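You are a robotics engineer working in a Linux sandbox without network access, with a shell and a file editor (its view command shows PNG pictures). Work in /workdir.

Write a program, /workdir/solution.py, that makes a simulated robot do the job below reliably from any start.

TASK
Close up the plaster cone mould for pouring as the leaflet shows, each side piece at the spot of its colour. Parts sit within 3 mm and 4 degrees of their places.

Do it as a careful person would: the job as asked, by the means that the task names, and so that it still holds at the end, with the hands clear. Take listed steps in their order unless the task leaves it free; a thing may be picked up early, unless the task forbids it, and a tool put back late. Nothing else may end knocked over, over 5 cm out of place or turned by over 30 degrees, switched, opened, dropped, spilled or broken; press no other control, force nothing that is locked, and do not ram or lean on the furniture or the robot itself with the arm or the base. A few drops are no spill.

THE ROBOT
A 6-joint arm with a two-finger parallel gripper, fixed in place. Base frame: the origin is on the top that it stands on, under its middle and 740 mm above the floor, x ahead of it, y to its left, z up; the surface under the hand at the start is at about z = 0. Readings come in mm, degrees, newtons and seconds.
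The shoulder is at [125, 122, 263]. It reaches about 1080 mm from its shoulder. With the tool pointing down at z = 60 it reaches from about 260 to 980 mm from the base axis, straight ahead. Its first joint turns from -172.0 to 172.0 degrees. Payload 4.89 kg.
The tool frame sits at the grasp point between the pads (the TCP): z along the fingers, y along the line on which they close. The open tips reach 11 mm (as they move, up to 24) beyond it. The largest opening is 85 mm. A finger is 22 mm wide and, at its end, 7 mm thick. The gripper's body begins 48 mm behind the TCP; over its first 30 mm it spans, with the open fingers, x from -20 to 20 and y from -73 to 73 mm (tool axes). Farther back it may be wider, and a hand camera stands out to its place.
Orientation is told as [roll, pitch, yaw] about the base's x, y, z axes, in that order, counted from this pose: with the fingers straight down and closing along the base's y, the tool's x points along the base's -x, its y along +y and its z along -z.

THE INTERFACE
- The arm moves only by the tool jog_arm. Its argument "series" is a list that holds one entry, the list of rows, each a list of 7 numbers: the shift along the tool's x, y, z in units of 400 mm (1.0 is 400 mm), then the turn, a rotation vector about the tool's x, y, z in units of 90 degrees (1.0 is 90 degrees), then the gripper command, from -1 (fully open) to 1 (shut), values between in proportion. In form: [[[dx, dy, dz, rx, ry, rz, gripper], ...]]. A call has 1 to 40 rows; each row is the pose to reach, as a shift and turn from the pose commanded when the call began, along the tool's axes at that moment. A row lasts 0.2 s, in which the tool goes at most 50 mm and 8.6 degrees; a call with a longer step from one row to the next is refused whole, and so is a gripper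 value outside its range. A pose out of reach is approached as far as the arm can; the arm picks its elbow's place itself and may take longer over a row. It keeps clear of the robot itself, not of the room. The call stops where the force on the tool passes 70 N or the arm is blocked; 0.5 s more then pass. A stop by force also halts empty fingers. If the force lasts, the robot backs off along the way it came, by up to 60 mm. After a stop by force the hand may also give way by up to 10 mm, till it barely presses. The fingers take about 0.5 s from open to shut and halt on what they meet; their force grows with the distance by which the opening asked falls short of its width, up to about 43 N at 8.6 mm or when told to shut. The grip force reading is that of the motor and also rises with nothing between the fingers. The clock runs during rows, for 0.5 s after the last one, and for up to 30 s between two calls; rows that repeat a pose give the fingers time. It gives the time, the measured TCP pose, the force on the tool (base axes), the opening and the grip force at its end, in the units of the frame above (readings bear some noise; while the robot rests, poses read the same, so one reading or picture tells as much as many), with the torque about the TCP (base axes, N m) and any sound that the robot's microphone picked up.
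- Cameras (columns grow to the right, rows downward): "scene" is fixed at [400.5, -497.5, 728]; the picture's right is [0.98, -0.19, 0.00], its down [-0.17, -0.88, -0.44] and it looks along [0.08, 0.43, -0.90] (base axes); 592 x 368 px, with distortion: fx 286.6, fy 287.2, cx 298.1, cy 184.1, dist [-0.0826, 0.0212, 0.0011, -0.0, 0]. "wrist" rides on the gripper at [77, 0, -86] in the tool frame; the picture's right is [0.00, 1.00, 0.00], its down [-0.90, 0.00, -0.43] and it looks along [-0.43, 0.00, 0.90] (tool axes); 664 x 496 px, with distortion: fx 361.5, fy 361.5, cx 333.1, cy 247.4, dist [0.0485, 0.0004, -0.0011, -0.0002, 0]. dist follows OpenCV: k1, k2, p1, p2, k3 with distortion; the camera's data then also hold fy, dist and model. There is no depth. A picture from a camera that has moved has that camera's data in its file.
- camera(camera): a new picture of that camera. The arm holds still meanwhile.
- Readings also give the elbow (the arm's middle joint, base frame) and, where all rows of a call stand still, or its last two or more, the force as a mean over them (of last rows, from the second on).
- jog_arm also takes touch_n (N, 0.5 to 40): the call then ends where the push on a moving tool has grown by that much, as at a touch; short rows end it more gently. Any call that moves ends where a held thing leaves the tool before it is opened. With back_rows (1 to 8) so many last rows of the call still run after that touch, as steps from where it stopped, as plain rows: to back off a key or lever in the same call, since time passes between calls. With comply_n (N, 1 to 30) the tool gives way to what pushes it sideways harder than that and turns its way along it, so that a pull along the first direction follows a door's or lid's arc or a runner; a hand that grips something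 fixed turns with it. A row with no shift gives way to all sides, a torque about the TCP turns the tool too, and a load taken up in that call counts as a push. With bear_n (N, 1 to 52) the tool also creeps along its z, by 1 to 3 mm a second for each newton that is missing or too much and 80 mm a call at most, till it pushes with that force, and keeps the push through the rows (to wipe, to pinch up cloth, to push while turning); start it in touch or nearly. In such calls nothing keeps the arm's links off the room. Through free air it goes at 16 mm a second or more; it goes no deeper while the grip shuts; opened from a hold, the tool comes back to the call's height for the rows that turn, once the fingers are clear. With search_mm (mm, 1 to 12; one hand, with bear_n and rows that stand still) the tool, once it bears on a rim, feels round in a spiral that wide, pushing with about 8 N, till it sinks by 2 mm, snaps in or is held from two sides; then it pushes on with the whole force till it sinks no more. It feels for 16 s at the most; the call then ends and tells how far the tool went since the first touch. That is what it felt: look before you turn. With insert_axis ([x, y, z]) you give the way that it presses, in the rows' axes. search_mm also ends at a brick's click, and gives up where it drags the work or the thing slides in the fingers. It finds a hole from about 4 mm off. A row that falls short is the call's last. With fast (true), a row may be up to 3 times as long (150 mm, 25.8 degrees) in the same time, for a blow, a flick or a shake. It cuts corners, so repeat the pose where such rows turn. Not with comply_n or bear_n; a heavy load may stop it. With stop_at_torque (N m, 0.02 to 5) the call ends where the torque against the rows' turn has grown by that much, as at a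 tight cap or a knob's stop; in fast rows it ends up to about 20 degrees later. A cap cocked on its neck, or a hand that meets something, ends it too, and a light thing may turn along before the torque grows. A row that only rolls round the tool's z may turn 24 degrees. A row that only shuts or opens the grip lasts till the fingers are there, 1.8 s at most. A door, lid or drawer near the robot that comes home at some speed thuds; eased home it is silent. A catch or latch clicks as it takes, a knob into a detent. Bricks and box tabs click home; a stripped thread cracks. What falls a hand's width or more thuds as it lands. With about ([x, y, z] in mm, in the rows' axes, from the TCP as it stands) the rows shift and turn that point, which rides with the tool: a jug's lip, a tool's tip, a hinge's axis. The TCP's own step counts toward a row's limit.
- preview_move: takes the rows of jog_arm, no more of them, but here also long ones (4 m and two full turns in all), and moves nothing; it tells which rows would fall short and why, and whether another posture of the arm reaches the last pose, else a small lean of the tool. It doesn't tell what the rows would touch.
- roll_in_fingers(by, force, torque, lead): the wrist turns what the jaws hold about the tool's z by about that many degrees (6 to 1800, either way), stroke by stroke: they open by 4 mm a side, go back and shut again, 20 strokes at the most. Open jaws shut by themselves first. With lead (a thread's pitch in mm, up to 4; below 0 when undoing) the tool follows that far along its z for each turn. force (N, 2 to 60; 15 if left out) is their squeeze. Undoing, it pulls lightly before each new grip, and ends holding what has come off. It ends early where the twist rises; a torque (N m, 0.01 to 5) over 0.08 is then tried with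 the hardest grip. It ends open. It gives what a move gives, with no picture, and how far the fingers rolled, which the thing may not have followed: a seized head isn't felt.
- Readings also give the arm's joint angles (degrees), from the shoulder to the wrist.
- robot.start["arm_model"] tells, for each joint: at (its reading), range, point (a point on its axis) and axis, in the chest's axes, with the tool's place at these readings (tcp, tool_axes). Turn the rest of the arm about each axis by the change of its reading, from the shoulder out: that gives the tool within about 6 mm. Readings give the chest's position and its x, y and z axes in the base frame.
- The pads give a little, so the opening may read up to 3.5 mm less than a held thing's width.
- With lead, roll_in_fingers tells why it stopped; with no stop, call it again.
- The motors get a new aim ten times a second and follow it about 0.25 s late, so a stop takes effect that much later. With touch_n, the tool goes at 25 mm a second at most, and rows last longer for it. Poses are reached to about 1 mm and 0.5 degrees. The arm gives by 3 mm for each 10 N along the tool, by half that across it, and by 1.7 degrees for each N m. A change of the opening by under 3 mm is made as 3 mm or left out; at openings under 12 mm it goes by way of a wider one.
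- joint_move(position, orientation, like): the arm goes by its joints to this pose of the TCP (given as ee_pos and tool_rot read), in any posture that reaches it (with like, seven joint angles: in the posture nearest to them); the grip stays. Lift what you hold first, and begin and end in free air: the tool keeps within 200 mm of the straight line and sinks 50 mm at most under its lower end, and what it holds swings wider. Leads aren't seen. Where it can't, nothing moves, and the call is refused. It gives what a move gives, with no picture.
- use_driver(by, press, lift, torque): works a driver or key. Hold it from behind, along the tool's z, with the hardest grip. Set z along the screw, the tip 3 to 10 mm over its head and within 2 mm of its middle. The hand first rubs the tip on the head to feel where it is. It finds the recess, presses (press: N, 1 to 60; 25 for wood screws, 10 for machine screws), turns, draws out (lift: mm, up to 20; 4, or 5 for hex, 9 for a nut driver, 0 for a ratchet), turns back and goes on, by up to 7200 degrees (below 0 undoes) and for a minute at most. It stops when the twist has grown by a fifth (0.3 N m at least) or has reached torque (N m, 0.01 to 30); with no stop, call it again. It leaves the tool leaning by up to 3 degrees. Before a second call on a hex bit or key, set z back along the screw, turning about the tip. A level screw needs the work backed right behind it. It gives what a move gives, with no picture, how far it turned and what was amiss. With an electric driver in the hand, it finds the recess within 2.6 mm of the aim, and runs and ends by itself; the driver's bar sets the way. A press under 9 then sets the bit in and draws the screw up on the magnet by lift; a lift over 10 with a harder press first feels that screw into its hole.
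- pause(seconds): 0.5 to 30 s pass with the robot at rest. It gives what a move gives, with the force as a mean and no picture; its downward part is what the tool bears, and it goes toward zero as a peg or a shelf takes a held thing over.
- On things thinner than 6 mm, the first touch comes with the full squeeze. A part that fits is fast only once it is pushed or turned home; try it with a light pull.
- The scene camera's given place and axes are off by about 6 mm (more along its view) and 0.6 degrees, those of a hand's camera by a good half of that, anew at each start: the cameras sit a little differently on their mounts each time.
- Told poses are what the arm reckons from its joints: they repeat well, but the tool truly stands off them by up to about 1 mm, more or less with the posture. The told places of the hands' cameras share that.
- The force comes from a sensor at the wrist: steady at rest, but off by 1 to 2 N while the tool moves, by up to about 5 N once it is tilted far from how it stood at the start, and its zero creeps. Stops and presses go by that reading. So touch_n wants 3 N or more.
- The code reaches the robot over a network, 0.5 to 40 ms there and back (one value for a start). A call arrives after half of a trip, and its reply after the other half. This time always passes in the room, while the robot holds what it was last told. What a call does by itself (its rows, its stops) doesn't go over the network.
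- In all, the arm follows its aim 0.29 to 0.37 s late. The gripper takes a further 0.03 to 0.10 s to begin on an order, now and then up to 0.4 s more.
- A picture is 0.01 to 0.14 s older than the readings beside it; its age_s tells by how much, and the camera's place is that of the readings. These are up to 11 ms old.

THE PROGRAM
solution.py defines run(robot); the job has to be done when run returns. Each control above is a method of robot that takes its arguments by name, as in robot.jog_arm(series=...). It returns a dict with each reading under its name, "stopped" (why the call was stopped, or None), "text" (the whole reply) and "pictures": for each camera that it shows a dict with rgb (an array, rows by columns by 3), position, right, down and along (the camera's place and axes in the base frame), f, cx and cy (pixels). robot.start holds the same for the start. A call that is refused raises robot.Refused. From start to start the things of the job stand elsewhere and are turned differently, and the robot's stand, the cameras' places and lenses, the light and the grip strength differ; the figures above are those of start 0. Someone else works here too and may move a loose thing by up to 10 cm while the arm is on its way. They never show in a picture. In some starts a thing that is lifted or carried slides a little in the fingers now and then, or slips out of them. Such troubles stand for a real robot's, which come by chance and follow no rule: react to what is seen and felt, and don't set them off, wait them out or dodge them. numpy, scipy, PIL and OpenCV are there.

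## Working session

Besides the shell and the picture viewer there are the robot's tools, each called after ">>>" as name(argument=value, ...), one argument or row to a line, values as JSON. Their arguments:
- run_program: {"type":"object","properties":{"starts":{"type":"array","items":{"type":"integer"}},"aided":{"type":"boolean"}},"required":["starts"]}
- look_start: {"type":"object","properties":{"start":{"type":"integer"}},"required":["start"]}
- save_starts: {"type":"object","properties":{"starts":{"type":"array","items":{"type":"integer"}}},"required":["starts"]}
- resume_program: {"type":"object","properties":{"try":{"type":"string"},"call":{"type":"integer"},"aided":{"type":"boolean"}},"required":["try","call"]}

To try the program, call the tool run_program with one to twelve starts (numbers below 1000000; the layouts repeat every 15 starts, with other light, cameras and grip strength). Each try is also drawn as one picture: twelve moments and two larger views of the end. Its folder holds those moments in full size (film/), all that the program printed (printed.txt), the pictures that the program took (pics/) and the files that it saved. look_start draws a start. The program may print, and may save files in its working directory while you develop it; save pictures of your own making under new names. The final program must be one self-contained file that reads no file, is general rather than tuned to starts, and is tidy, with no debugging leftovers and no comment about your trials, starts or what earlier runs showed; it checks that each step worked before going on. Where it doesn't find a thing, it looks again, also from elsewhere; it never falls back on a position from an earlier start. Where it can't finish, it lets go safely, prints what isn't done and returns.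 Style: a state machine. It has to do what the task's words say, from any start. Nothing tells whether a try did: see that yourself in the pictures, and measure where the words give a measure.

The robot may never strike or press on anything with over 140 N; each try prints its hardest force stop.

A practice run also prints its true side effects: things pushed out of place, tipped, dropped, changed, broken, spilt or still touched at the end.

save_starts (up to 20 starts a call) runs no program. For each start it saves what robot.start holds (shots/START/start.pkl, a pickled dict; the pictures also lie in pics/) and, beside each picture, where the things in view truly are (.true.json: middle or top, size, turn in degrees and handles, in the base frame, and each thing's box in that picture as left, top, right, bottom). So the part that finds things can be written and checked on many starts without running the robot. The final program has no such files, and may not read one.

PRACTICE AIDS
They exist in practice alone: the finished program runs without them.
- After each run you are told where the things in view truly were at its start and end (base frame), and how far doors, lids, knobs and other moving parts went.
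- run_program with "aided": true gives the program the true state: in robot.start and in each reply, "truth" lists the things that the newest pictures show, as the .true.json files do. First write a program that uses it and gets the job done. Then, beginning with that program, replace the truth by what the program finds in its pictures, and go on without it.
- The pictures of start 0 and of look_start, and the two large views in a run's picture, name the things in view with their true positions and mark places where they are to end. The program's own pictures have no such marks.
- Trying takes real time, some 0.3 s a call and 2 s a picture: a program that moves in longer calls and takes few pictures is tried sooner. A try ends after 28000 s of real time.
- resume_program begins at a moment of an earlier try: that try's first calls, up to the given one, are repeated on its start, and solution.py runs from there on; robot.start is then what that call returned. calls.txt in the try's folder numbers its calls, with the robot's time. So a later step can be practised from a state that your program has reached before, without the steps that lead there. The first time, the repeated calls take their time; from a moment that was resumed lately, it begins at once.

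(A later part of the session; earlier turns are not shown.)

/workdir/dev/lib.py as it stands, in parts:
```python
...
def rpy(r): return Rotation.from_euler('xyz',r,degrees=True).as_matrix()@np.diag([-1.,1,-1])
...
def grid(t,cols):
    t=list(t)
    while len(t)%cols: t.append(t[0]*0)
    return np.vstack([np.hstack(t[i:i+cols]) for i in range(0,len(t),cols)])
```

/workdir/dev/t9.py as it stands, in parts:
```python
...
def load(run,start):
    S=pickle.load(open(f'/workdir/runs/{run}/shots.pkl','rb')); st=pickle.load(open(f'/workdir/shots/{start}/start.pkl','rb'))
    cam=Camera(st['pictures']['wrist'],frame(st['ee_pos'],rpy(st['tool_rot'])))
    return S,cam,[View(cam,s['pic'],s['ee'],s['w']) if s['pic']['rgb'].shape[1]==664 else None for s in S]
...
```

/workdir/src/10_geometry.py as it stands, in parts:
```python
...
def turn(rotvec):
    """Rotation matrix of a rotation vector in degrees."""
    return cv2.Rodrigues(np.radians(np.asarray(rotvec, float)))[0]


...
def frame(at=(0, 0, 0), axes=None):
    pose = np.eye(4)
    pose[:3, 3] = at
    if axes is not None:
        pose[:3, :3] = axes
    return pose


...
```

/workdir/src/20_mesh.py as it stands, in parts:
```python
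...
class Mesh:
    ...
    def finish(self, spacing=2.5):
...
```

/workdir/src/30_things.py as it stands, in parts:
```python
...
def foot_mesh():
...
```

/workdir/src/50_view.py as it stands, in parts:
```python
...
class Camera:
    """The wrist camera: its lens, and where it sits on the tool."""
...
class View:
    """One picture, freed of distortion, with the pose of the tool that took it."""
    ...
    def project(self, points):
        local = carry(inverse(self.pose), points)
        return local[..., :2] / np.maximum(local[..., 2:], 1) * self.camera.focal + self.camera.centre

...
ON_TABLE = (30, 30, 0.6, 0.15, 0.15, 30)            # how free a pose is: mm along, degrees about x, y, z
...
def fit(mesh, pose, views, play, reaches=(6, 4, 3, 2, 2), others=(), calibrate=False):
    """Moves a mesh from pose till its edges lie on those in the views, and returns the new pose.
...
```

```bash
cd /workdir && cat src/50_view.py src/70_arm.py
```

```text
# ---------------------------------------------------------------- pictures

class Camera:
    """The wrist camera: its lens, and where it sits on the tool."""

    def __init__(self, picture, tool):
        self.focal = np.array([picture["f"], picture.get("fy", picture["f"])])
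        self.centre = np.array([picture["cx"], picture["cy"]])
        self.size = np.array(picture["rgb"].shape[1::-1])
        matrix = np.array([[self.focal[0], 0, self.centre[0]], [0, self.focal[1], self.centre[1]], [0, 0, 1]])
        self.maps = cv2.initUndistortRectifyMap(matrix, np.array(picture.get("dist", np.zeros(5)), float), None,
                                                matrix, tuple(map(int, self.size)), cv2.CV_32FC1)
        self.whole = np.all([(m >= 1) & (m <= n - 2) for m, n in zip(self.maps, self.size)], axis=0)
        self.told_mount = inverse(tool) @ frame(picture["position"], self.axes_of(picture))
        self.mount = self.told_mount.copy()

    @staticmethod
    def axes_of(picture):
        axes = np.array([picture["right"], picture["down"], picture["along"]]).T
        return Rotation.from_matrix(axes).as_matrix()


class View:
    """One picture, freed of distortion, with the pose of the tool that took it."""

    def __init__(self, camera, picture, position, opening):
        self.camera = camera
        self.tool = frame(position, Camera.axes_of(picture) @ camera.told_mount[:3, :3].T)
        self.fingers = finger_mesh(round(min(max(opening, 0), 85)))
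        self.rgb = cv2.remap(picture["rgb"], *camera.maps, cv2.INTER_CUBIC, borderMode=cv2.BORDER_REPLICATE)
        self.smooth = cv2.GaussianBlur(self.rgb.astype(np.float32), (0, 0), 0.7)

    @property
    def pose(self):
        return self.tool @ self.camera.mount

    @property
    def eye(self):
        return self.pose[:3, 3]

    def project(self, points):
        local = carry(inverse(self.pose), points)
        return local[..., :2] / np.maximum(local[..., 2:], 1) * self.camera.focal + self.camera.centre

    def on_level(self, pixels, z):
        """The points at height z that these pixels show."""
        flat = (np.asarray(pixels, float) - self.camera.centre) / self.camera.focal
        rays = np.concatenate([flat, np.ones_like(flat[..., :1])], axis=-1) @ self.pose[:3, :3].T
        return self.eye + rays * (z - self.eye[2]) / np.minimum(rays[..., 2:], -1e-3)

    def pixel_size(self, point):
        return max(carry(inverse(self.pose), point)[2], 1) / self.camera.focal[0]

    def shows(self, points, others=()):
        """Which points are in the picture and hidden neither by the fingers nor by other things."""
        pixels = self.project(points)
        shown = ((pixels > 4) & (pixels < self.camera.size - 5)).all(axis=1)
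        shown[shown] = self.camera.whole[tuple(pixels[shown].round().astype(int).T[::-1])]
        for mesh, pose in [(self.fingers, self.tool)] + [(t.mesh, t.pose) for t in others]:
            eye, local = carry(inverse(pose), self.eye), carry(inverse(pose), points)
            aside = np.linalg.norm(np.cross(unit(local - eye), mesh.middle - eye), axis=1)
            behind = shown & (aside < mesh.radius)
            if behind.any():
                shown[behind] = ~mesh.hides(eye, local[behind])
        return shown

    def edges_across(self, pixels, normals, reach):
        """For each pixel, the offsets and strengths of the four clearest edges that cross its
        normal within reach."""
        steps = np.arange(-reach - 1, reach + 1.01, 0.5)
        along = normals[:, ::-1] * (-1, 1)
        profile = 0
        for aside in (-2, -1, 0, 1, 2):
            at = (pixels + aside * along)[:, None] + steps[:, None] * normals[:, None]
            profile = profile + cv2.remap(self.smooth, at.astype(np.float32), None, cv2.INTER_LINEAR,
                                          borderMode=cv2.BORDER_REPLICATE) / 5
        slope = np.linalg.norm(profile[:, 2:] - profile[:, :-2], axis=2)
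        slope *= np.sqrt(64 / (profile.mean(axis=(1, 2))[:, None] + 8))
        before, here, after = slope[:, :-2], slope[:, 1:-1], slope[:, 2:]
        offsets = steps[2:-2] + 0.25 * (before - after) / np.minimum(before - 2 * here + after, -1e-6)
        strengths = np.where((here >= before) & (here > after), here, 0)
        best = np.argsort(-strengths, axis=1)[:, :4]
        return np.take_along_axis(offsets, best, 1), np.take_along_axis(strengths, best, 1)


class Outline:
    """The edges of a thing that one view should show, as pixels with their normals."""

    def __init__(self, view, mesh, pose, others=()):
        edges = mesh.visible_edges(carry(inverse(pose), view.eye))
        shown = view.shows(carry(pose, mesh.points[edges]), others)
        self.share = shown.mean() if len(edges) else 0.0
        self.edges = edges[shown]
        self.points = carry(pose, mesh.points[self.edges])
        self.pixels = view.project(self.points)
        along = view.project(self.points + mesh.tangents[self.edges] @ pose[:3, :3].T) - self.pixels
        self.normals = unit(along)[:, ::-1] * (-1, 1)
        self.lengths = np.minimum(np.linalg.norm(along, axis=1) * mesh.lengths[self.edges], 8)


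# ---------------------------------------------------------------- fitting shapes to pictures

ON_TABLE = (30, 30, 0.6, 0.15, 0.15, 30)            # how free a pose is: mm along, degrees about x, y, z
LOOSE = (6, 6, 6, 8, 8, 8)
MOUNT_PLAY = (4, 4, 4, 0.5, 0.5, 0.5)


def nudged(pose, pivot, step):
    """The pose after a turn by step[3:] about pivot and a shift by step[:3]."""
    return frame(pivot + step[:3], turn(step[3:])) @ frame(-pivot) @ pose


def fit(mesh, pose, views, play, reaches=(6, 4, 3, 2, 2), others=(), calibrate=False):
    """Moves a mesh from pose till its edges lie on those in the views, and returns the new pose.
    With calibrate, the camera's mount is fitted along with it."""
    camera = views[0].camera
    stiffness = np.diag(1 / np.array(play + (MOUNT_PLAY if calibrate else (1e-4,) * 6)) ** 2)
    moved = np.zeros(12)
    for reach in reaches:
        pivot = carry(pose, mesh.middle)
        rows, offsets, weights = [], [], []
        for view in views:
            outline = Outline(view, mesh, pose, others)
            if len(outline.edges) < 5:
                continue
            offset, strength = view.edges_across(outline.pixels, outline.normals, reach)
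            local = carry(inverse(view.pose), outline.points)
            across = outline.normals * camera.focal / local[:, 2:]
            pull = np.c_[across, -(across * local[:, :2]).sum(axis=1) / local[:, 2]]
            pull_base = pull @ view.pose[:3, :3].T
            rows.append(np.c_[pull_base, np.radians(np.cross(outline.points - pivot, pull_base)),
                              -pull, -np.radians(np.cross(local, pull))])
            offsets.append(offset)
            weights.append(outline.lengths[:, None] / 4 * strength ** 2 / (strength ** 2 + 8 ** 2))
        if not rows:
            break
        rows, offsets, weights = map(np.vstack, (rows, offsets, weights))
        step = np.zeros(12)
        for width in np.geomspace(0.6, 0.2, 8) * reach:
            errors = offsets - (rows @ step)[:, None]
            trust = weights / (1 + (errors / width) ** 2) ** 2
            chosen = trust.argmax(axis=1)[:, None]
            trust, target = (np.take_along_axis(a, chosen, 1)[:, 0] for a in (trust, offsets))
            step = np.linalg.solve(rows.T @ (rows * trust[:, None]) + stiffness,
                                   rows.T @ (trust * target) - stiffness @ moved)
        moved += step
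        pose = nudged(pose, pivot, step[:6])
        if calibrate:
            camera.mount = camera.mount @ frame(step[6:9], turn(step[9:]))
    return pose


def agreement(mesh, pose, view, others=()):
    """The share of a mesh's expected edges that the view does show, and the share of them that
    isn't hidden."""
    outline = Outline(view, mesh, pose, others)
    if len(outline.edges) < 10:
        return 0.0, 0.0
    offset, strength = view.edges_across(outline.pixels, outline.normals, 2)
    found = (strength ** 2 / (strength ** 2 + 4 ** 2) * (np.abs(offset) < 1)).max(axis=1)
    return float(np.average(found, weights=outline.lengths)), float(outline.share)


# ---------------------------------------------------------------- the arm

UPPER_ARM, FOREARM, SIDE_STEP, WRIST_LINK, HAND_LENGTH = 425.0, 392.0, 127.0, 100.0, 242.0
POSTURE_LIMITS = np.array([(-110, 150), (150, 1000), (-200, 800), (-40, 70), (-52, 52), (-171, 171)]).T
TOOL_DOWN = np.diag([-1.0, 1.0, -1.0])


class Halted(Exception):
    """A move ended before its goal, or there is no clear way to it."""


def straight(start, goal, spacing=8.0):
    """Poses on the straight line between two poses, without the first."""
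    shift, spin = goal[:3, 3] - start[:3, 3], rotvec_of(goal @ inverse(start))
    n = math.ceil(max(np.linalg.norm(shift) / spacing, np.linalg.norm(spin) / spacing * 4, 1))
    return [frame(start[:3, 3] + shift * k / n, turn(spin * k / n) @ start[:3, :3]) for k in range(1, n + 1)]


class Arm:
    """Kinematics and moves. A posture is the swing of the first joint, the wrist's reach and
    height from the shoulder, and the hand's pitch, sideways tilt and roll."""

    def __init__(self, robot):
        self.robot = robot
        self.shoulder = np.add(robot.start["chest position"], robot.start["arm_model"]["point"][0])
        self.read(robot.start)
        self.asked_opening = FULL_OPENING
        self.camera = Camera(robot.start["pictures"]["wrist"], self.tool)

    def read(self, reply):
        axes = Rotation.from_euler("xyz", reply["tool_rot"], degrees=True).as_matrix() @ TOOL_DOWN
        self.tool = frame(reply["ee_pos"], axes)
        self.opening = reply["grip_width"]
        self.force = np.array(reply.get("mean force", reply["wrist_force"]))
        self.stopped = reply["stopped"]

    def look(self):
        picture = self.robot.camera(camera="wrist")["pictures"]["wrist"]
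        return View(self.camera, picture, self.tool[:3, 3], self.opening)

    def posture_of(self, tool):
        x, _, z = tool[:3, :3].T
        wrist = tool[:3, 3] - HAND_LENGTH * z - self.shoulder
        swing = bearing(wrist) - math.degrees(math.asin(SIDE_STEP / max(math.hypot(*wrist[:2]), SIDE_STEP)))
        out, left = heading(swing), heading(swing + 90)
        link = unit(np.cross(z, left))
        angles = (math.atan2(link[2], link @ out), math.asin(np.clip(z @ left, -1, 1)),
                  math.atan2(np.cross(x, link) @ z, -link @ x))
        return np.array([swing, wrist @ out, wrist[2], *np.degrees(angles)])

    def tool_at(self, posture):
        swing, reach, height, pitch, tilt, roll = posture
        axes = turn(Z * swing) @ turn(-Y * pitch) @ turn(X * tilt) @ TOOL_DOWN @ turn(Z * roll)
        wrist = self.shoulder + heading(swing) * reach + heading(swing + 90) * SIDE_STEP + Z * height
        return frame(wrist + HAND_LENGTH * axes[:, 2], axes)

    def balls(self, tool, opening):
        """Balls (x, y, z, radius) that cover the arm and the hand, or None if out of reach."""
        posture = self.posture_of(tool)
        swing, reach, height, pitch = posture[:4]
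        out, left = heading(swing), heading(swing + 90)
        wrist = out * reach + Z * height - WRIST_LINK * (turn(-left * pitch) @ out)
        span = np.linalg.norm(wrist)
        cramped = wrist[2] < 200 and wrist @ out < 172 or height < 350 and reach < 255 - 1.3 * pitch
        if cramped or not 200 < span < 810 or (posture != np.clip(posture, *POSTURE_LIMITS)).any():
            return None
        rise = math.acos((UPPER_ARM ** 2 + span ** 2 - FOREARM ** 2) / (2 * UPPER_ARM * span))
        elbow = turn(-left * math.degrees(rise)) @ wrist * UPPER_ARM / span
        links = [(left * 145, 70), (wrist + left * 30, 62), (wrist + left * SIDE_STEP, 62)]
        for part in np.arange(1, 9) / 8:
            links += [(elbow * part + left * 138, 60), (wrist + (elbow - wrist) * part, 52)]
        hand = hand_balls(opening)
        return np.vstack([np.c_[carry(tool, hand[:, :3]), hand[:, 3]],
                          [[*(self.shoulder + middle), radius] for middle, radius in links]])

    def swept(self, start, goal):
        """Poses between two poses, even in posture, without the first."""
        first, last = self.posture_of(start), self.posture_of(goal)
        change = np.abs(last - first)
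        way = math.radians(change[0]) * (max(first[1], last[1]) + 150) + change[1] + change[2]
        n = math.ceil(max(way / 8, (change[0] + change[3:].sum()) / 2, 1))
        return [self.tool_at(first + (last - first) * k / n) for k in range(1, n + 1)]

    def follow(self, path, pace=42.0, rest=0, **options):
        """Runs along closely spaced poses, by pace mm a row at most, and rests for some rows at
        the end. Tells whether it got there."""
        path = list(path)
        while path:
            here, rows, last, ahead = inverse(self.tool), [], np.zeros(6), np.zeros(6)
            while path and len(rows) < 38 - rest and np.linalg.norm(ahead[3:]) < 150:
                step = here @ path.pop(0)
                row = np.r_[step[:3, 3], rotvec_of(step)]
                if np.linalg.norm((row - last)[:3]) > pace or np.linalg.norm((row - last)[3:]) > 8.3:
                    rows, last = rows + [ahead], ahead
                ahead = row
            rows += [ahead] * (1 if path else 1 + rest)
            grip = 1 - 2 * self.asked_opening / FULL_OPENING
            series = [[*(row[:3] / 400).tolist(), *(row[3:] / 90).tolist(), grip] for row in rows]
            self.read(self.robot.jog_arm(series=[series], **options))
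            if self.stopped:
                return False
        return True

    def go(self, goal, pace=42.0, rest=0):
        if not self.follow(straight(self.tool, goal, min(pace / 2, 8)), pace, rest):
            raise Halted(self.stopped)

    def feel(self, goal, touch, pace=4.0):
        """Goes straight towards goal till it touches something; tells whether it got there."""
        return self.follow(straight(self.tool, goal, pace / 2), pace, touch_n=touch)

    def settle(self, goal, within=0.3, tries=3):
        """Goes to goal, and then corrects what the joints' friction leaves over."""
        self.go(goal, 20)
        for _ in range(tries):
            if np.linalg.norm((goal - self.tool)[:2, 3]) > within:
                self.go(goal, 20)

    def set_fingers(self, opening):
        self.asked_opening = float(np.clip(opening, 0, FULL_OPENING))
        self.follow([self.tool], rest=2)
```

```bash
cd /workdir && cat dev/lib.py dev/t9.py dev/ov.py dev/job1.py dev/job5.py; ls runs; ls runs/015_start113 runs/015_start113/pics | head -60
```

```text
import glob,pickle,sys,time,json
for _f in sorted(glob.glob('/workdir/src/*.py')): exec(compile(open(_f).read(),_f,'exec'))
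def rpy(r): return Rotation.from_euler('xyz',r,degrees=True).as_matrix()@np.diag([-1.,1,-1])
def draw(view,items,scale=2,others=()):
    im=cv2.resize((255*(view.rgb[:,:,::-1]/255.)**.75).astype(np.uint8),None,fx=scale,fy=scale,interpolation=cv2.INTER_CUBIC)
    for k,(m,p) in enumerate(items):
        o=Outline(view,m,p,others)
        for u in (o.pixels+.5)*scale-.5: cv2.circle(im,(int(u[0]*8),int(u[1]*8)),8,[(255,0,255),(0,255,0),(255,255,0),(0,128,255)][k%4],-1,cv2.LINE_AA,3)
    return im
def grid(t,cols):
    t=list(t)
    while len(t)%cols: t.append(t[0]*0)
    return np.vstack([np.hstack(t[i:i+cols]) for i in range(0,len(t),cols)])
from lib import *
def load(run,start):
    S=pickle.load(open(f'/workdir/runs/{run}/shots.pkl','rb')); st=pickle.load(open(f'/workdir/shots/{start}/start.pkl','rb'))
    cam=Camera(st['pictures']['wrist'],frame(st['ee_pos'],rpy(st['tool_rot'])))
    return S,cam,[View(cam,s['pic'],s['ee'],s['w']) if s['pic']['rgb'].shape[1]==664 else None for s in S]
def zoom(view,mesh,pose,size=640,dots=True):
    o=Outline(view,mesh,pose); lo=o.pixels.min(0)-10; sz=np.ptp(o.pixels,axis=0).max()+20; s=size/sz
    im=cv2.warpAffine(view.rgb[:,:,::-1],np.array([[s,0,-s*lo[0]],[0,s,-s*lo[1]]]),(size,size),flags=cv2.INTER_CUBIC); im=(255*(im/255.)**.65).astype(np.uint8)
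    if dots:
        for u in (o.pixels-lo)*s: cv2.circle(im,(int(u[0]*8),int(u[1]*8)),10,(255,0,255),-1,cv2.LINE_AA,3)
    return im
if __name__=='__main__':
    S,cam,V=load('010_start1',1)
    foot=foot_mesh().finish(); fp=fit(foot,frame([532,31,0],turn(Z*-60)),V[:4],ON_TABLE,(12,10,8,6,4,3,2,2),calibrate=True)
    m=insert_mesh().finish(); p=fit(m,frame([759,230,0]),V[4:6],ON_TABLE); print(p[:3,3])
    hold=inverse(V[6].tool)@p
    t=[zoom(V[i],m,q,dots=d) for d in (0,1) for i,q in ((5,p),(6,p),(8,V[8].tool@hold))]
    cv2.imwrite('img/z.png',grid(t,3))
import sys,pickle,cv2,numpy as np
S=pickle.load(open(sys.argv[1]+'/shots.pkl','rb')); idx=[int(a) for a in sys.argv[2:]]; print(len(S))
t=[]
for i in idx:
    im=(255*(S[i]['pic']['rgb'][:,:,::-1]/255.)**.75).astype(np.uint8); cv2.putText(im,f"{i} {S[i]['tag']}",(5,20),0,.6,(0,255,255),2); t.append(im)
c=3 if len(t)>4 else 2
while len(t)%c: t.append(t[0]*0)
cv2.imwrite('/workdir/dev/img/z.png',np.vstack([np.hstack(t[i:i+c]) for i in range(0,len(t),c)]))
import pickle
NAMES={'foot':'mould foot','insert':'mould tip insert','red':'red spotted mould piece','blue':'blue spotted mould piece','yellow':'yellow spotted mould piece','green':'green spotted mould piece','hoop':'mould hoop','cover':'mould cover','funnel':'pouring funnel','leaflet':'leaflet'}
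class Grip:
    def __init__(self, tips, closing, approach, width, opening, squeeze=0):
        closing, approach = unit(closing), unit(approach)
        self.tool = frame(tips - approach * tip_reach(width), np.array([np.cross(closing, approach), closing, approach]).T)
        self.width, self.opening, self.squeeze = width, opening, squeeze
def desc(d): return f'{d[:3,3].round(2)} {rotvec_of(d).round(2)}'
def run(robot):
    np.set_printoptions(suppress=True,linewidth=200)
    truth={}; shots=[]
    class W:
        start=robot.start
        def jog_arm(s,**k):
            r=robot.jog_arm(**k); s.t=r['t']
            if r['stopped'] or 'reach' in r['text']: print('   !!',r['stopped'],'|',r['text'][-200:].replace('\n',' ; '))
            s.last=r; return r
        def camera(s,**k):
            r=robot.camera(**k)
            for t in r.get('truth',[]): truth[t['name']]=t
            shots.append(dict(pic=r['pictures']['wrist'],ee=arm.tool[:3,3].copy(),w=arm.opening,truth=r.get('truth'),tag=s.tag)); return r
    w=W(); w.tag=''; arm=Arm(w)
    for t in robot.start['truth']: truth[t['name']]=t
    T={'foot':Thing('foot',foot_mesh(),360,0),'insert':Thing('insert',insert_mesh(),0,20),'hoop':Thing('hoop',hoop_mesh(),180,78),'cover':Thing('cover',cover_mesh(),0,117),'funnel':Thing('funnel',funnel_mesh(),0,130)}
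    for q,n in enumerate(('red','blue','yellow','green')): T[n]=Thing(n,piece_mesh(q),360,28)
    def from_truth(n):
        t=truth[NAMES[n]]; R=turn(Z*t['yaw']); m=T[n].mesh.middle; return frame(np.array(t['centre'])-R@m,R)
    for n in T: T[n].pose=from_truth(n)
    def travel(goal,h=260):
        up=shifted(arm.tool,Z*max(0,h-arm.tool[2,3])); over=shifted(goal,Z*max(0,h-goal[2,3]))
        assert arm.follow(straight(arm.tool,up)+arm.swept(up,over)+straight(over,goal)); arm.go(goal)
    foot=T['foot']; c=foot.pose[:3,3]
    def viewpose(target,dist,az,el):
        al=heading(az)*math.cos(math.radians(el))-Z*math.sin(math.radians(el)); right=heading(az+90)
        return frame(target-al*dist,np.array([right,np.cross(al,right),al]).T)@inverse(arm.camera.mount)
    V=[]
    sw=arm.posture_of(frame(c+Z*200,TOOL_DOWN))[0]
    for az,el,d in ((-135,70,290),(-45,60,260),(45,75,330),(135,62,270)):
        travel(viewpose(c+Z*30+heading(sw+az)*25,d,sw+az,el),200); V.append(arm.look())
    foot.pose=fit(foot.mesh,foot.pose,V,ON_TABLE,(12,10,8,6,4,3,2,2),calibrate=True)
    print('mount',desc(inverse(arm.camera.told_mount)@arm.camera.mount),'foot',desc(foot.pose),[agreement(foot.mesh,foot.pose,v) for v in V])
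    seated=[]
    try:
      for n in ('insert','red','blue','yellow','green','hoop','cover','funnel'):
        p=T[n]; w.tag=n; print('=====',n,w.t)
        out=np.zeros(3)
        if n in('red','blue','yellow','green'):
            out=heading(45+90*['red','blue','yellow','green'].index(n)); lean=LEAN[n]
            ap=turn(np.cross(Z,out)*-lean)@-Z; cl=turn(np.cross(Z,out)*-lean)@out
            grips=[Grip(out*39.4+Z*69,s*cl,ap,34,52) for s in (1,-1)]
        elif n=='hoop': grips=[Grip(s*X*66+Z*4,-s*Y*-1,turn(s*Y*8)@-Z,16,36) for s in (1,-1)]
        else:
            z,wd,op,sq={'insert':(11,30,48,0),'cover':(21,44,62,0),'funnel':(46,58,76,54)}[n]
            grips=[Grip(Z*z,heading(a),-Z,wd,op,sq) for a in range(0,360,30)]
        best=None
        for g in grips:
            for a in (range(0,360,p.period or 15)):
                seat=p.seat@frame(axes=turn(Z*a))
                A=arm.posture_of(p.pose@g.tool); B=arm.posture_of(foot.pose@seat@g.tool)
                cost=max(abs(A[5]),abs(B[5]))+.2*abs(A[5]-B[5])
                if best is None or cost<best[0]: best=(cost,g,seat)
        _,g,seat=best
        top=p.corners[:,2].max(); depth=top-(g.tool[2,3]-tip_reach(g.width))
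        arm.asked_opening=g.opening
        others=[t for t in T.values() if t is not p]
        for h in (depth+70,depth+10):
            (travel if h>depth+20 else arm.go)(shifted(p.pose@g.tool,Z*h)); v=arm.look()
            old=p.pose; p.pose=fit(p.mesh,from_truth(n) if h>depth+20 else p.pose,[v],ON_TABLE,(8,6,4,3,2,2),others)
            print(' seen',(p.middle-carry(old,p.mesh.middle)).round(2),rotvec_of(p.pose@inverse(old)).round(2),np.round(agreement(p.mesh,p.pose,v,others),2),truth[NAMES[n]]['centre'],p.middle.round(1))
        ok=arm.feel(p.pose@g.tool,6,8); arm.settle(p.pose@g.tool,.5,1); print(' down',ok,desc(inverse(p.pose@g.tool)@arm.tool),arm.force)
        arm.set_fingers(g.squeeze); print(' shut',arm.opening,w.last['grip_force'],arm.force)
        hold=inverse(arm.tool)@p.pose
        def inhand(tag):
            nonlocal hold
            v=arm.look(); old=v.tool@hold; p.pose=fit(p.mesh,old,[v],LOOSE,(10,8,6,4,3,2,2)); hold=inverse(v.tool)@p.pose
            print(' ',tag,(p.middle-carry(old,p.mesh.middle)).round(2),rotvec_of(p.pose@inverse(old)).round(2),np.round(agreement(p.mesh,p.pose,v),2),arm.opening,arm.force,truth[NAMES[n]]['centre'],truth[NAMES[n]]['tilt'],p.middle.round(1)); return v
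        inhand('gripped')
        arm.go(shifted(arm.tool,Z*30),15,2); inhand('lifted')
        def at(o,z):
            goal=foot.pose@shifted(seat,out*o+Z*z)
            if not p.period: goal=frame(goal[:3,3],rotation_onto(p.pose[:3,2],goal[:3,2])@p.pose[:3,:3]) if near else goal
            return goal@inverse(hold)
        stages={'insert':[(0,50),(0,11)],'hoop':[(0,80),(0,48)],'cover':[(0,40),(0,10)],'funnel':[(0,55),(0,27)]}.get(n,[(25,60),(5,11)])
        near=False
        travel(at(*stages[0]),300)
        for i,s in enumerate(stages):
            if i: arm.go(at(*s),20)
            v=inhand(f'hover{i}'); old=foot.pose; near=True
            foot.pose=fit(foot.mesh,foot.pose,[v],(3,3,1.5,.1,.1,1),(6,4,3,2,2),seated+[p])
            print('  foot',(foot.pose-old)[:3,3].round(2),rotvec_of(foot.pose@inverse(old)).round(2),np.round(agreement(foot.mesh,foot.pose,v,seated+[p]),2))
        z=stages[-1][1]
        arm.settle(at(.3,z)); print('  settled',desc(inverse(foot.pose@seat)@arm.tool@hold),arm.force)
        ok=arm.feel(at(.3,-3),6,3); print('  felt',ok,desc(inverse(foot.pose@seat)@arm.tool@hold),arm.force)
        inhand('seated'); print('  now',desc(inverse(foot.pose@seat)@p.pose))
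        arm.set_fingers(g.width+12); v=inhand('open'); print('  now',desc(inverse(foot.pose@seat)@p.pose))
        arm.go(shifted(arm.tool,Z*(depth+25)),15); arm.set_fingers(85); v=arm.look()
        p.pose=fit(p.mesh,p.pose,[v],(3,3,3,2,2,3),(6,4,3,2,2),seated); print('  end',desc(inverse(foot.pose@seat)@p.pose),np.round(agreement(p.mesh,p.pose,v,seated),2))
        seated.append(p)
      arm.go(shifted(arm.tool,Z*100))
    finally:
        pickle.dump(shots,open('shots.pkl','wb'))
LEAN={'red':0,'blue':10,'yellow':0,'green':10}
import pickle
def run(robot):
    shots=[]; arm=Arm(robot); truth={t['name']:t for t in robot.start['truth']}
    def shot(tag):
        r=robot.camera(camera='wrist')
        for t in r['truth']: truth[t['name']]=t
        shots.append(dict(pic=r['pictures']['wrist'],ee=arm.tool[:3,3].copy(),w=arm.opening,truth=r['truth'],tag=tag))
    def to(goal): arm.follow(arm.swept(arm.tool,goal)); arm.go(goal)
    arm.go(frame([*arm.tool[:2,3],430],arm.tool[:3,:3]))
    s=arm.posture_of(arm.tool)[0]
    for roll in (-90,0,90,170):
        to(arm.tool_at([s,480,480,0,0,roll])); shot('A')
    L=truth.get('leaflet'); b=bearing(np.array(L['centre'])-arm.shoulder)
    for db,r,az,el,d in ((-18,800,0,75,480),(-35,620,-20,85,450),(-35,520,-90,70,450),(-65,400,-60,65,450),(-80,360,-90,55,520),(0,800,40,65,480)):
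        t=arm.shoulder*[1,1,0]+heading(b+db)*r; a=b+db+az
        al=heading(a)*math.cos(math.radians(el))-Z*math.sin(math.radians(el)); right=heading(a+90)
        g=frame(t-al*d,np.array([right,np.cross(al,right),al]).T)@inverse(arm.camera.mount)
        if arm.balls(g,85) is None: continue
        to(g); shot('B')
    pickle.dump(dict(shots=shots,start={k:robot.start[k] for k in ('ee_pos','tool_rot','pictures')}),open('survey.pkl','wb'))
002_start1
003_start0
004_start0
005_start0
006_start13
007_start12
008_start0
008_start14
008_start4
009_start1
010_start1
011_start1
011_start16
011_start3
011_start31
012_start1
013_start1
013_start3
013_start31
013_start46
014_start105
014_start107
014_start108
014_start109
014_start110
014_start111
014_start112
015_start113
015_start114
015_start115
015_start116
015_start117
015_start118
015_start119
runs/015_start113:
calls.txt
film
film.png
pics
printed.txt
solution.py
survey.pkl

runs/015_start113/pics:
000_scene.json
000_scene.png
000_wrist.json
000_wrist.png
004_wrist.json
004_wrist.png
008_wrist.json
008_wrist.png
011_wrist.json
011_wrist.png
015_wrist.json
015_wrist.png
020_wrist.json
020_wrist.png
023_wrist.json
023_wrist.png
027_wrist.json
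027_wrist.png
030_wrist.json
030_wrist.png
034_wrist.json
034_wrist.png
039_wrist.json
039_wrist.png
```

View /workdir/start0/pics/000_scene.png

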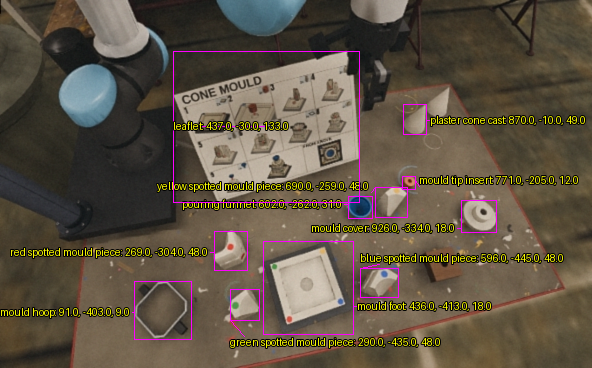

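```bash
cd /workdir/dev && cat > sv.py <<'EOF'
from lib import *
RUNS={s:glob.glob(f'/workdir/runs/01[45]_start{s}')[0] for s in (105,107,108,109,111,112,113,114,115,116,117,118,119)}
def loadsv(s):
    D=pickle.load(open(RUNS[s]+'/survey.pkl','rb')); st=D['start']
    cam=Camera(st['pictures']['wrist'],frame(st['ee_pos'],rpy(st['tool_rot'])))
    V=[View(cam,x['pic'],x['ee'],x['w']) for x in D['shots']]
    truth={}
    for x in D['shots']:
        for t in x['truth']: truth[t['name']]=t
    return D,cam,V,truth
if __name__=='__main__':
    D,cam,V,truth=loadsv(int(sys.argv[1]))
    t=[cv2.resize(v.rgb[:,:,::-1],None,fx=.75,fy=.75,interpolation=cv2.INTER_AREA) for v in V]
    cv2.imwrite('img/z.png',grid(t,4))
    for n,x in truth.items(): print(n,x['centre'],x['yaw'],x.get('tilt'))
EOF
python sv.py 113
```

```text
mould foot [428.0, -369.0, 18.0] -4.0 0
mould tip insert [282.0, -430.0, 12.0] 127.0 0
red spotted mould piece [202.0, -233.0, 48.0] -156.0 0
blue spotted mould piece [591.0, -384.0, 48.0] -70.0 0
yellow spotted mould piece [536.0, -200.0, 48.0] 36.0 0
green spotted mould piece [207.0, -471.0, 48.0] 58.0 0
mould hoop [67.0, -419.0, 9.0] 93.0 0
mould cover [743.0, -301.0, 18.0] 66.0 0
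pouring funnel [752.0, -512.0, 31.0] 58.0 0
leaflet [477.0, -45.0, 133.0] -4.0 0
drilled block [720.0, -435.0, 16.0] 0.0 0
plaster cone cast [920.0, 40.0, 49.0] 0.0 0
```

View /workdir/dev/img/z.png

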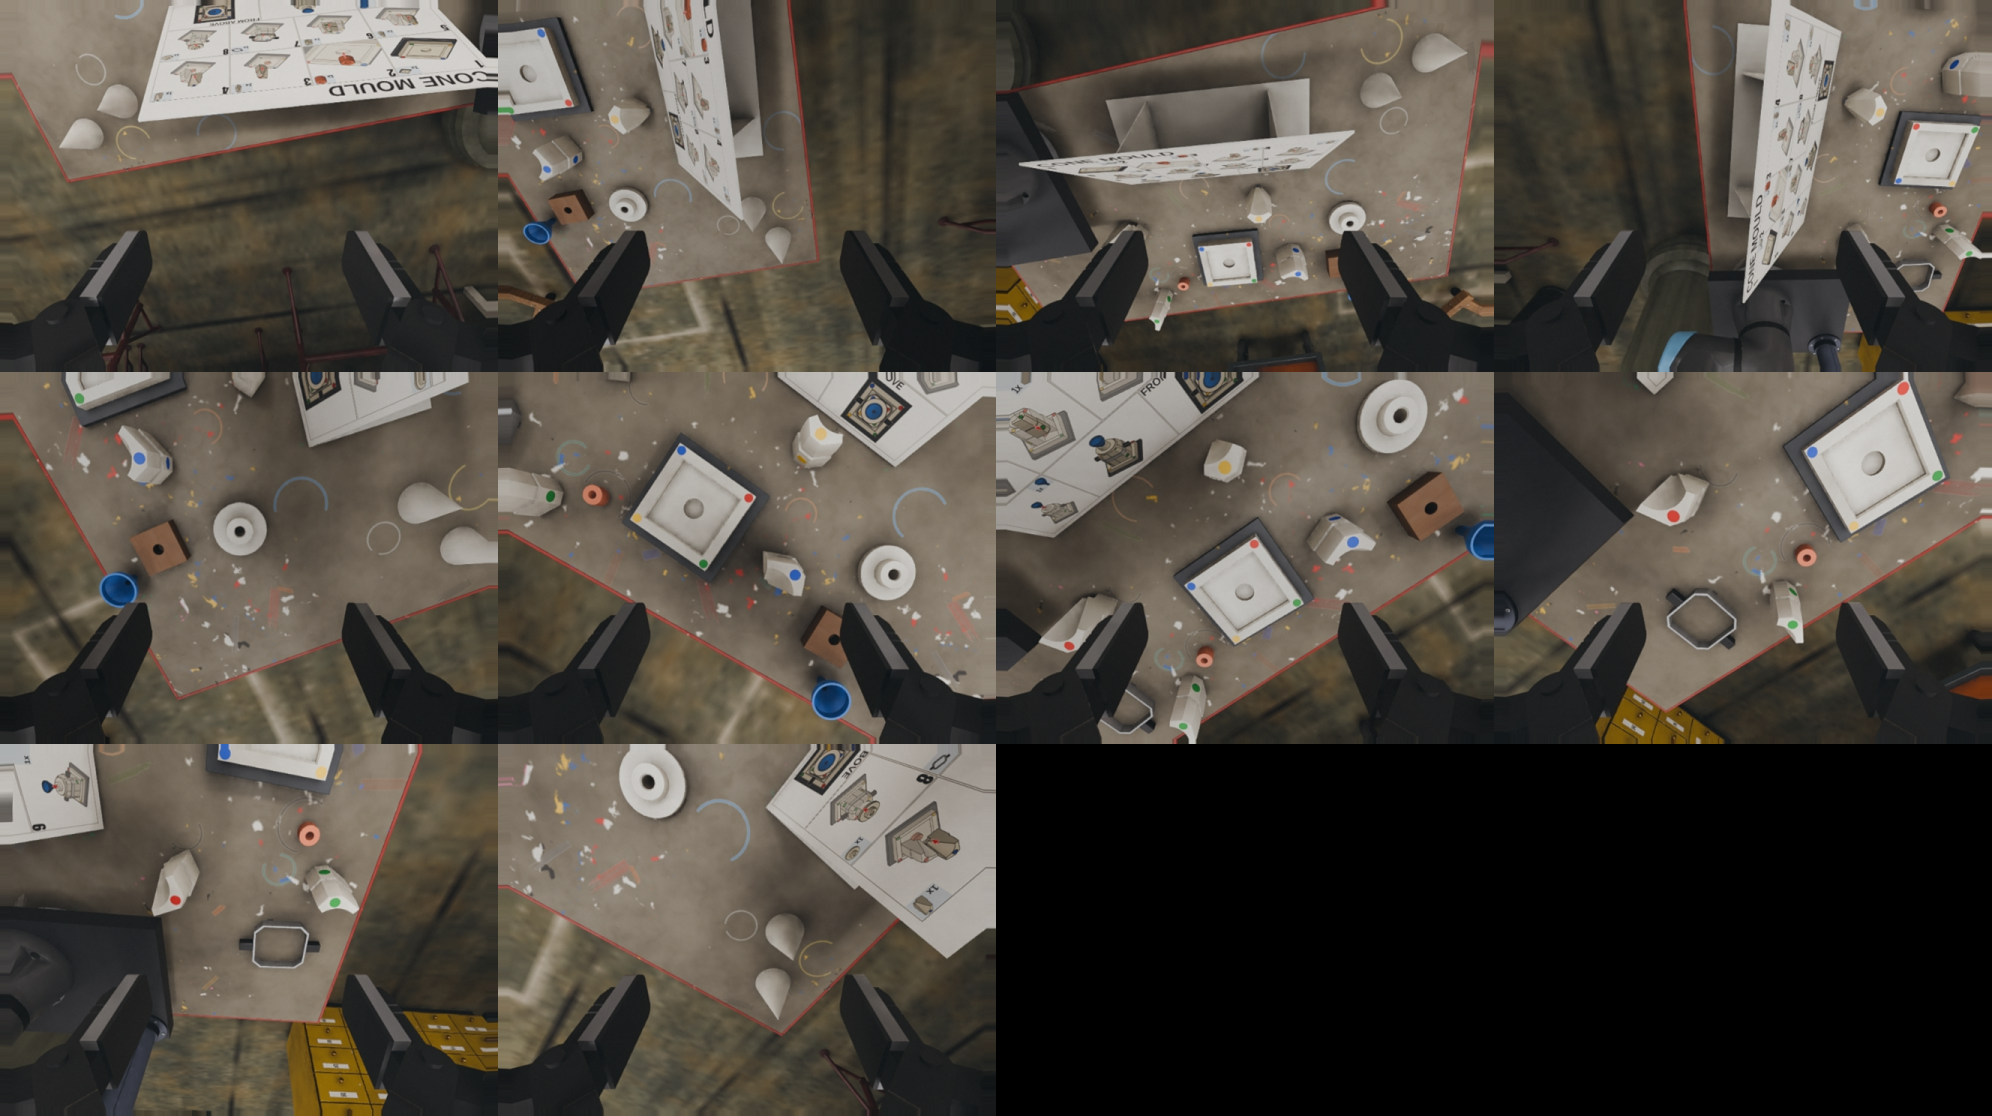

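```bash
cd /workdir/dev && cat > sv2.py <<'EOF'
from sv import *
t=[]
for s in RUNS:
    D,cam,V,truth=loadsv(s)
    im=V[2].rgb[:,:,::-1].copy(); cv2.putText(im,str(s),(5,20),0,.7,(0,255,255),2); t.append(cv2.resize(im,None,fx=.75,fy=.75,interpolation=cv2.INTER_AREA))
    print(s,len(V),np.round(D['start']['ee_pos']),truth['leaflet']['centre'],truth['leaflet']['yaw'],[n for n in truth if not n.startswith(('mould','red','blue','yellow','green','pour','leaf'))])
cv2.imwrite('img/z.png',grid(t,4))
EOF
python sv2.py
```

```text
105 10 [ 436. -293.  300.] [433.0, -55.0, 133.0] 13.0 ['drilled block', 'plaster cone cast']
107 10 [ 464. -418.  309.] [481.0, -34.0, 133.0] -9.0 ['drilled block', 'plaster cone cast']
108 10 [150. 484. 286.] [-20.0, 434.0, 133.0] 96.0 ['plaster cone cast', 'drilled block']
109 10 [758.  61. 156.] [433.0, -68.0, 133.0] 11.0 ['drilled block', 'plaster cone cast']
111 10 [322. 306. 329.] [412.0, 328.0, 133.0] 46.0 ['drilled block', 'plaster cone cast']
112 10 [ 429. -299.  311.] [496.0, 2.0, 133.0] -1.0 ['drilled block', 'plaster cone cast']
113 10 [542.  34. 341.] [477.0, -45.0, 133.0] -4.0 ['drilled block', 'plaster cone cast']
114 10 [ 477. -230.  333.] [480.0, -18.0, 133.0] 3.0 ['drilled block', 'plaster cone cast']
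115 10 [ 534. -264.  250.] [466.0, -64.0, 133.0] 7.0 ['drilled block', 'plaster cone cast']
116 10 [ 548. -194.  316.] [468.0, 4.0, 133.0] -6.0 ['drilled block', 'plaster cone cast']
117 10 [759.  81. 155.] [477.0, -36.0, 133.0] 5.0 ['drilled block', 'plaster cone cast']
118 10 [ 76. 494. 353.] [-4.0, 454.0, 133.0] 107.0 ['drilled block', 'plaster cone cast']
119 10 [ 456. -100.  293.] [457.0, -50.0, 133.0] 11.0 ['drilled block', 'plaster cone cast']
```

View /workdir/dev/img/z.png

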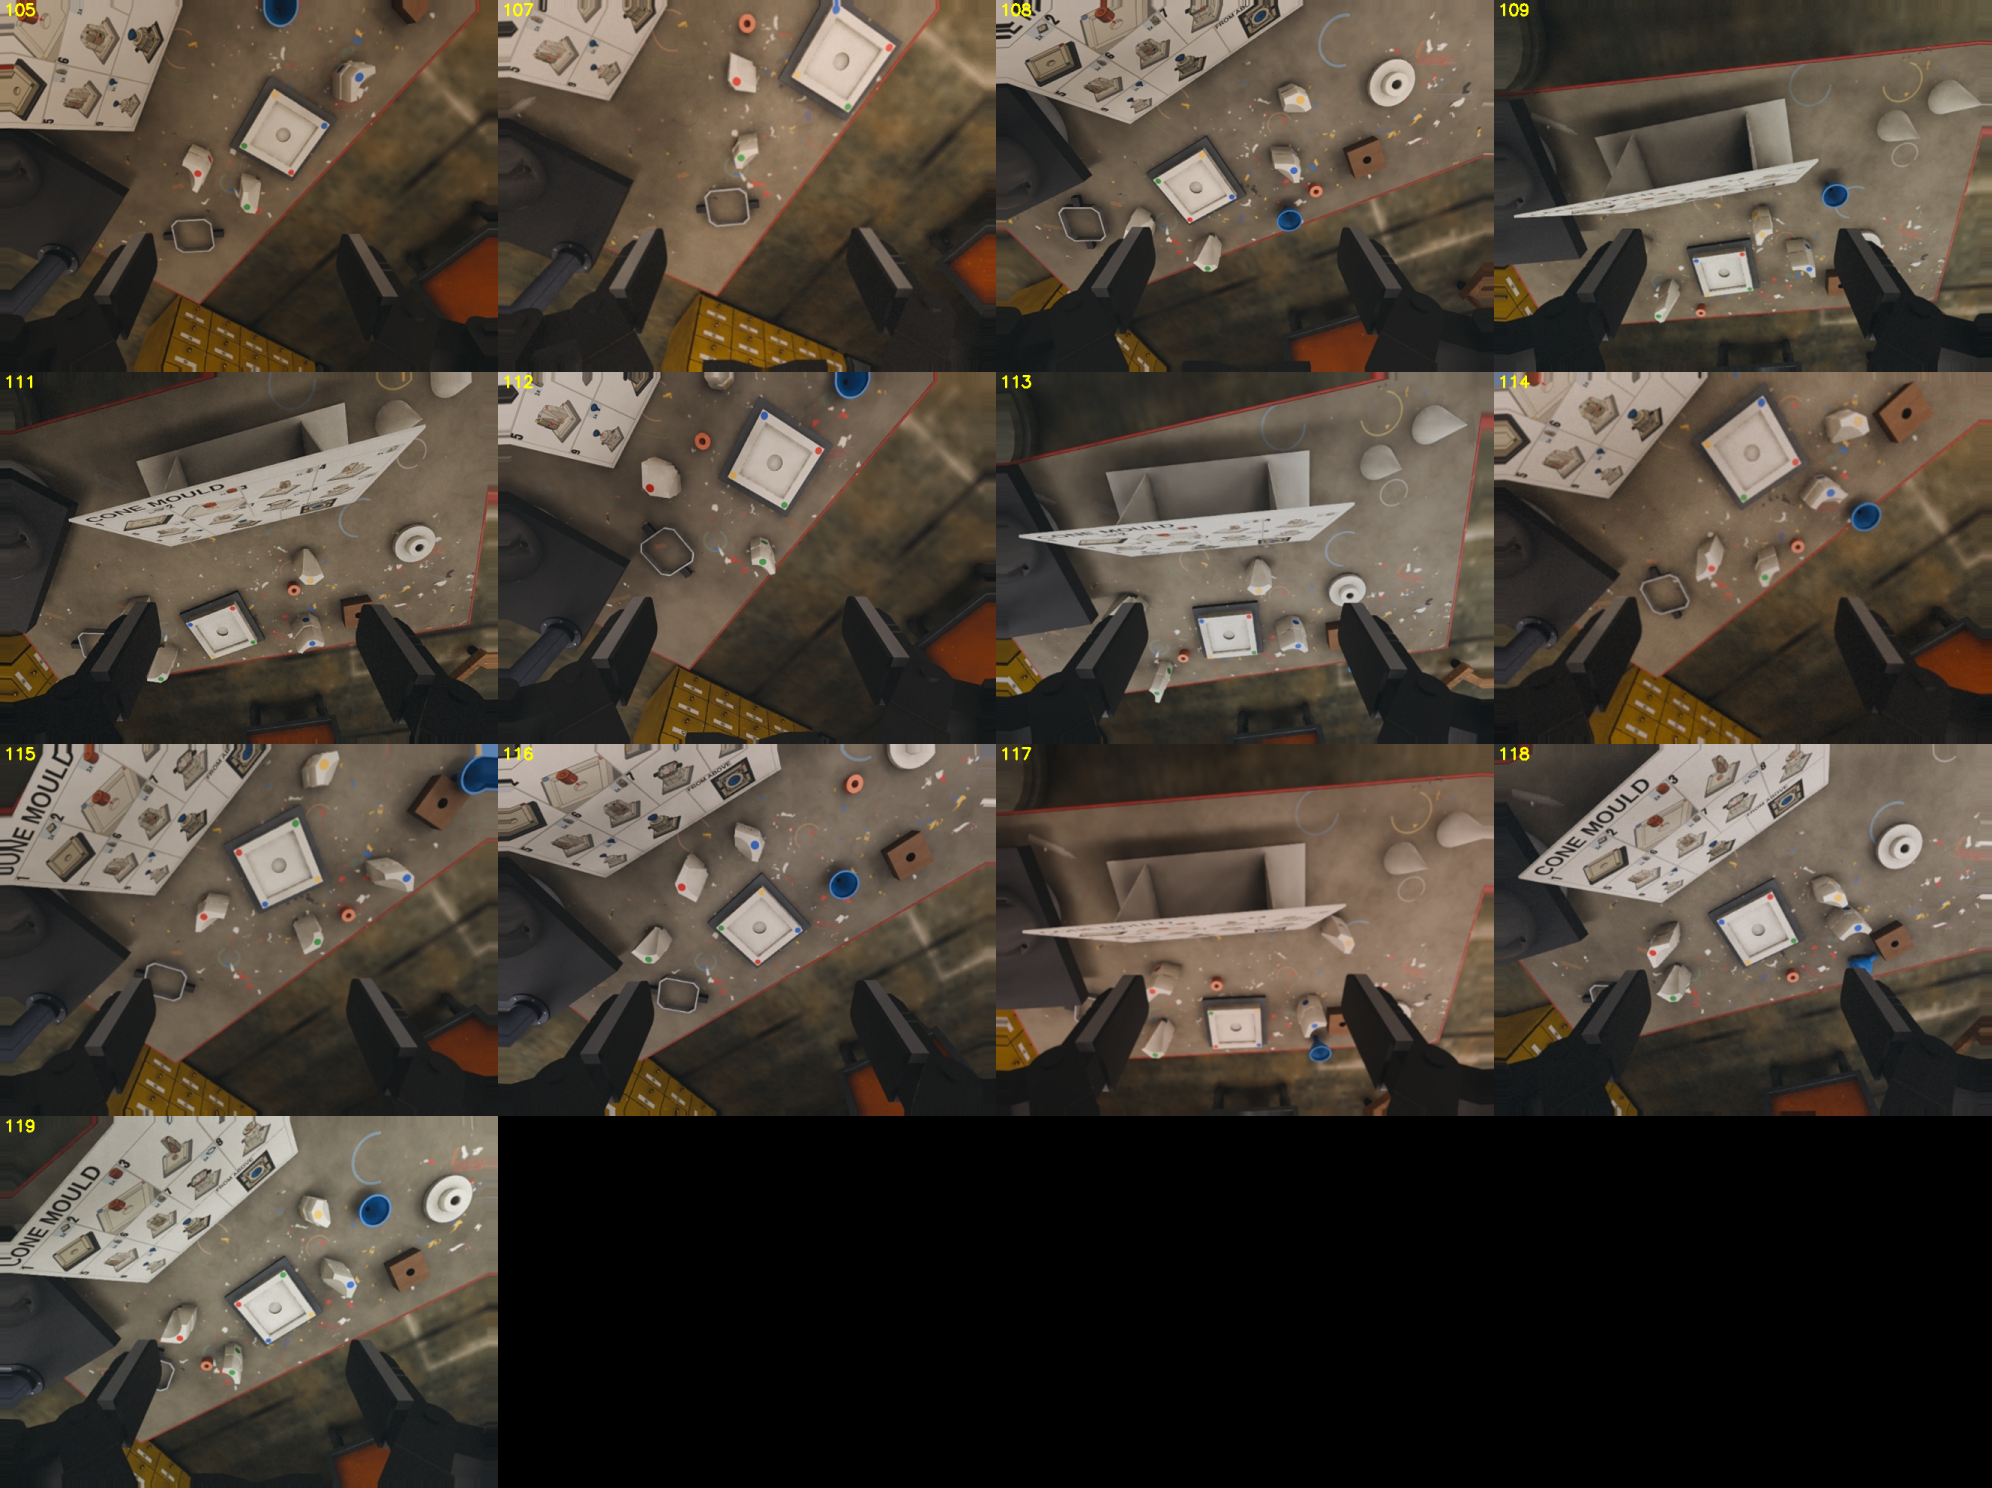

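```bash
cd /workdir/dev && cat >> sv.py <<'EOF'
NAMES={'foot':'mould foot','insert':'mould tip insert','red':'red spotted mould piece','blue':'blue spotted mould piece','yellow':'yellow spotted mould piece','green':'green spotted mould piece','hoop':'mould hoop','cover':'mould cover','funnel':'pouring funnel','leaflet':'leaflet','block':'drilled block','cast':'plaster cone cast'}
def tpose(t,mesh):
    R=turn(Z*t['yaw']); return frame(np.array(t['centre'])-R@mesh.middle,R)
def ortho(v,z,lo=(-300,-600),hi=(1100,600),s=1.0):
    xs=np.arange(lo[0],hi[0],s); ys=np.arange(hi[1],lo[1],-s)
    P=np.stack([*np.meshgrid(xs,ys),np.full((len(ys),len(xs)),z)],-1)
    px=v.project(P).astype(np.float32)
    return cv2.remap(v.rgb[:,:,::-1],px,None,cv2.INTER_LINEAR)
EOF
cat > t10.py <<'EOF'
from sv import *
D,cam,V,truth=loadsv(113)
foot=foot_mesh().finish()
p=fit(foot,tpose(truth['mould foot'],foot),V,ON_TABLE,(12,10,8,6,4,3,2,2),calibrate=True); print(p[:3,3])
t=[]
for i in (3,7,8,2):
    im=ortho(V[i],0,(-300,-400),(400,300),0.8); im=(255*(im/255.)**.5).astype(np.uint8)
    for k in range(-300,400,100):
        cv2.line(im,(int((k+300)/.8),0),(int((k+300)/.8),900),(0,255,255),1); 
    for k in range(-400,300,100): cv2.line(im,(0,int((300-k)/.8)),(900,int((300-k)/.8)),(0,255,255),1)
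    t.append(im)
cv2.imwrite('img/z.png',grid(t,2))
EOF
python t10.py
```

```text
[ 428.56988608 -370.11956833    0.52416314]
```

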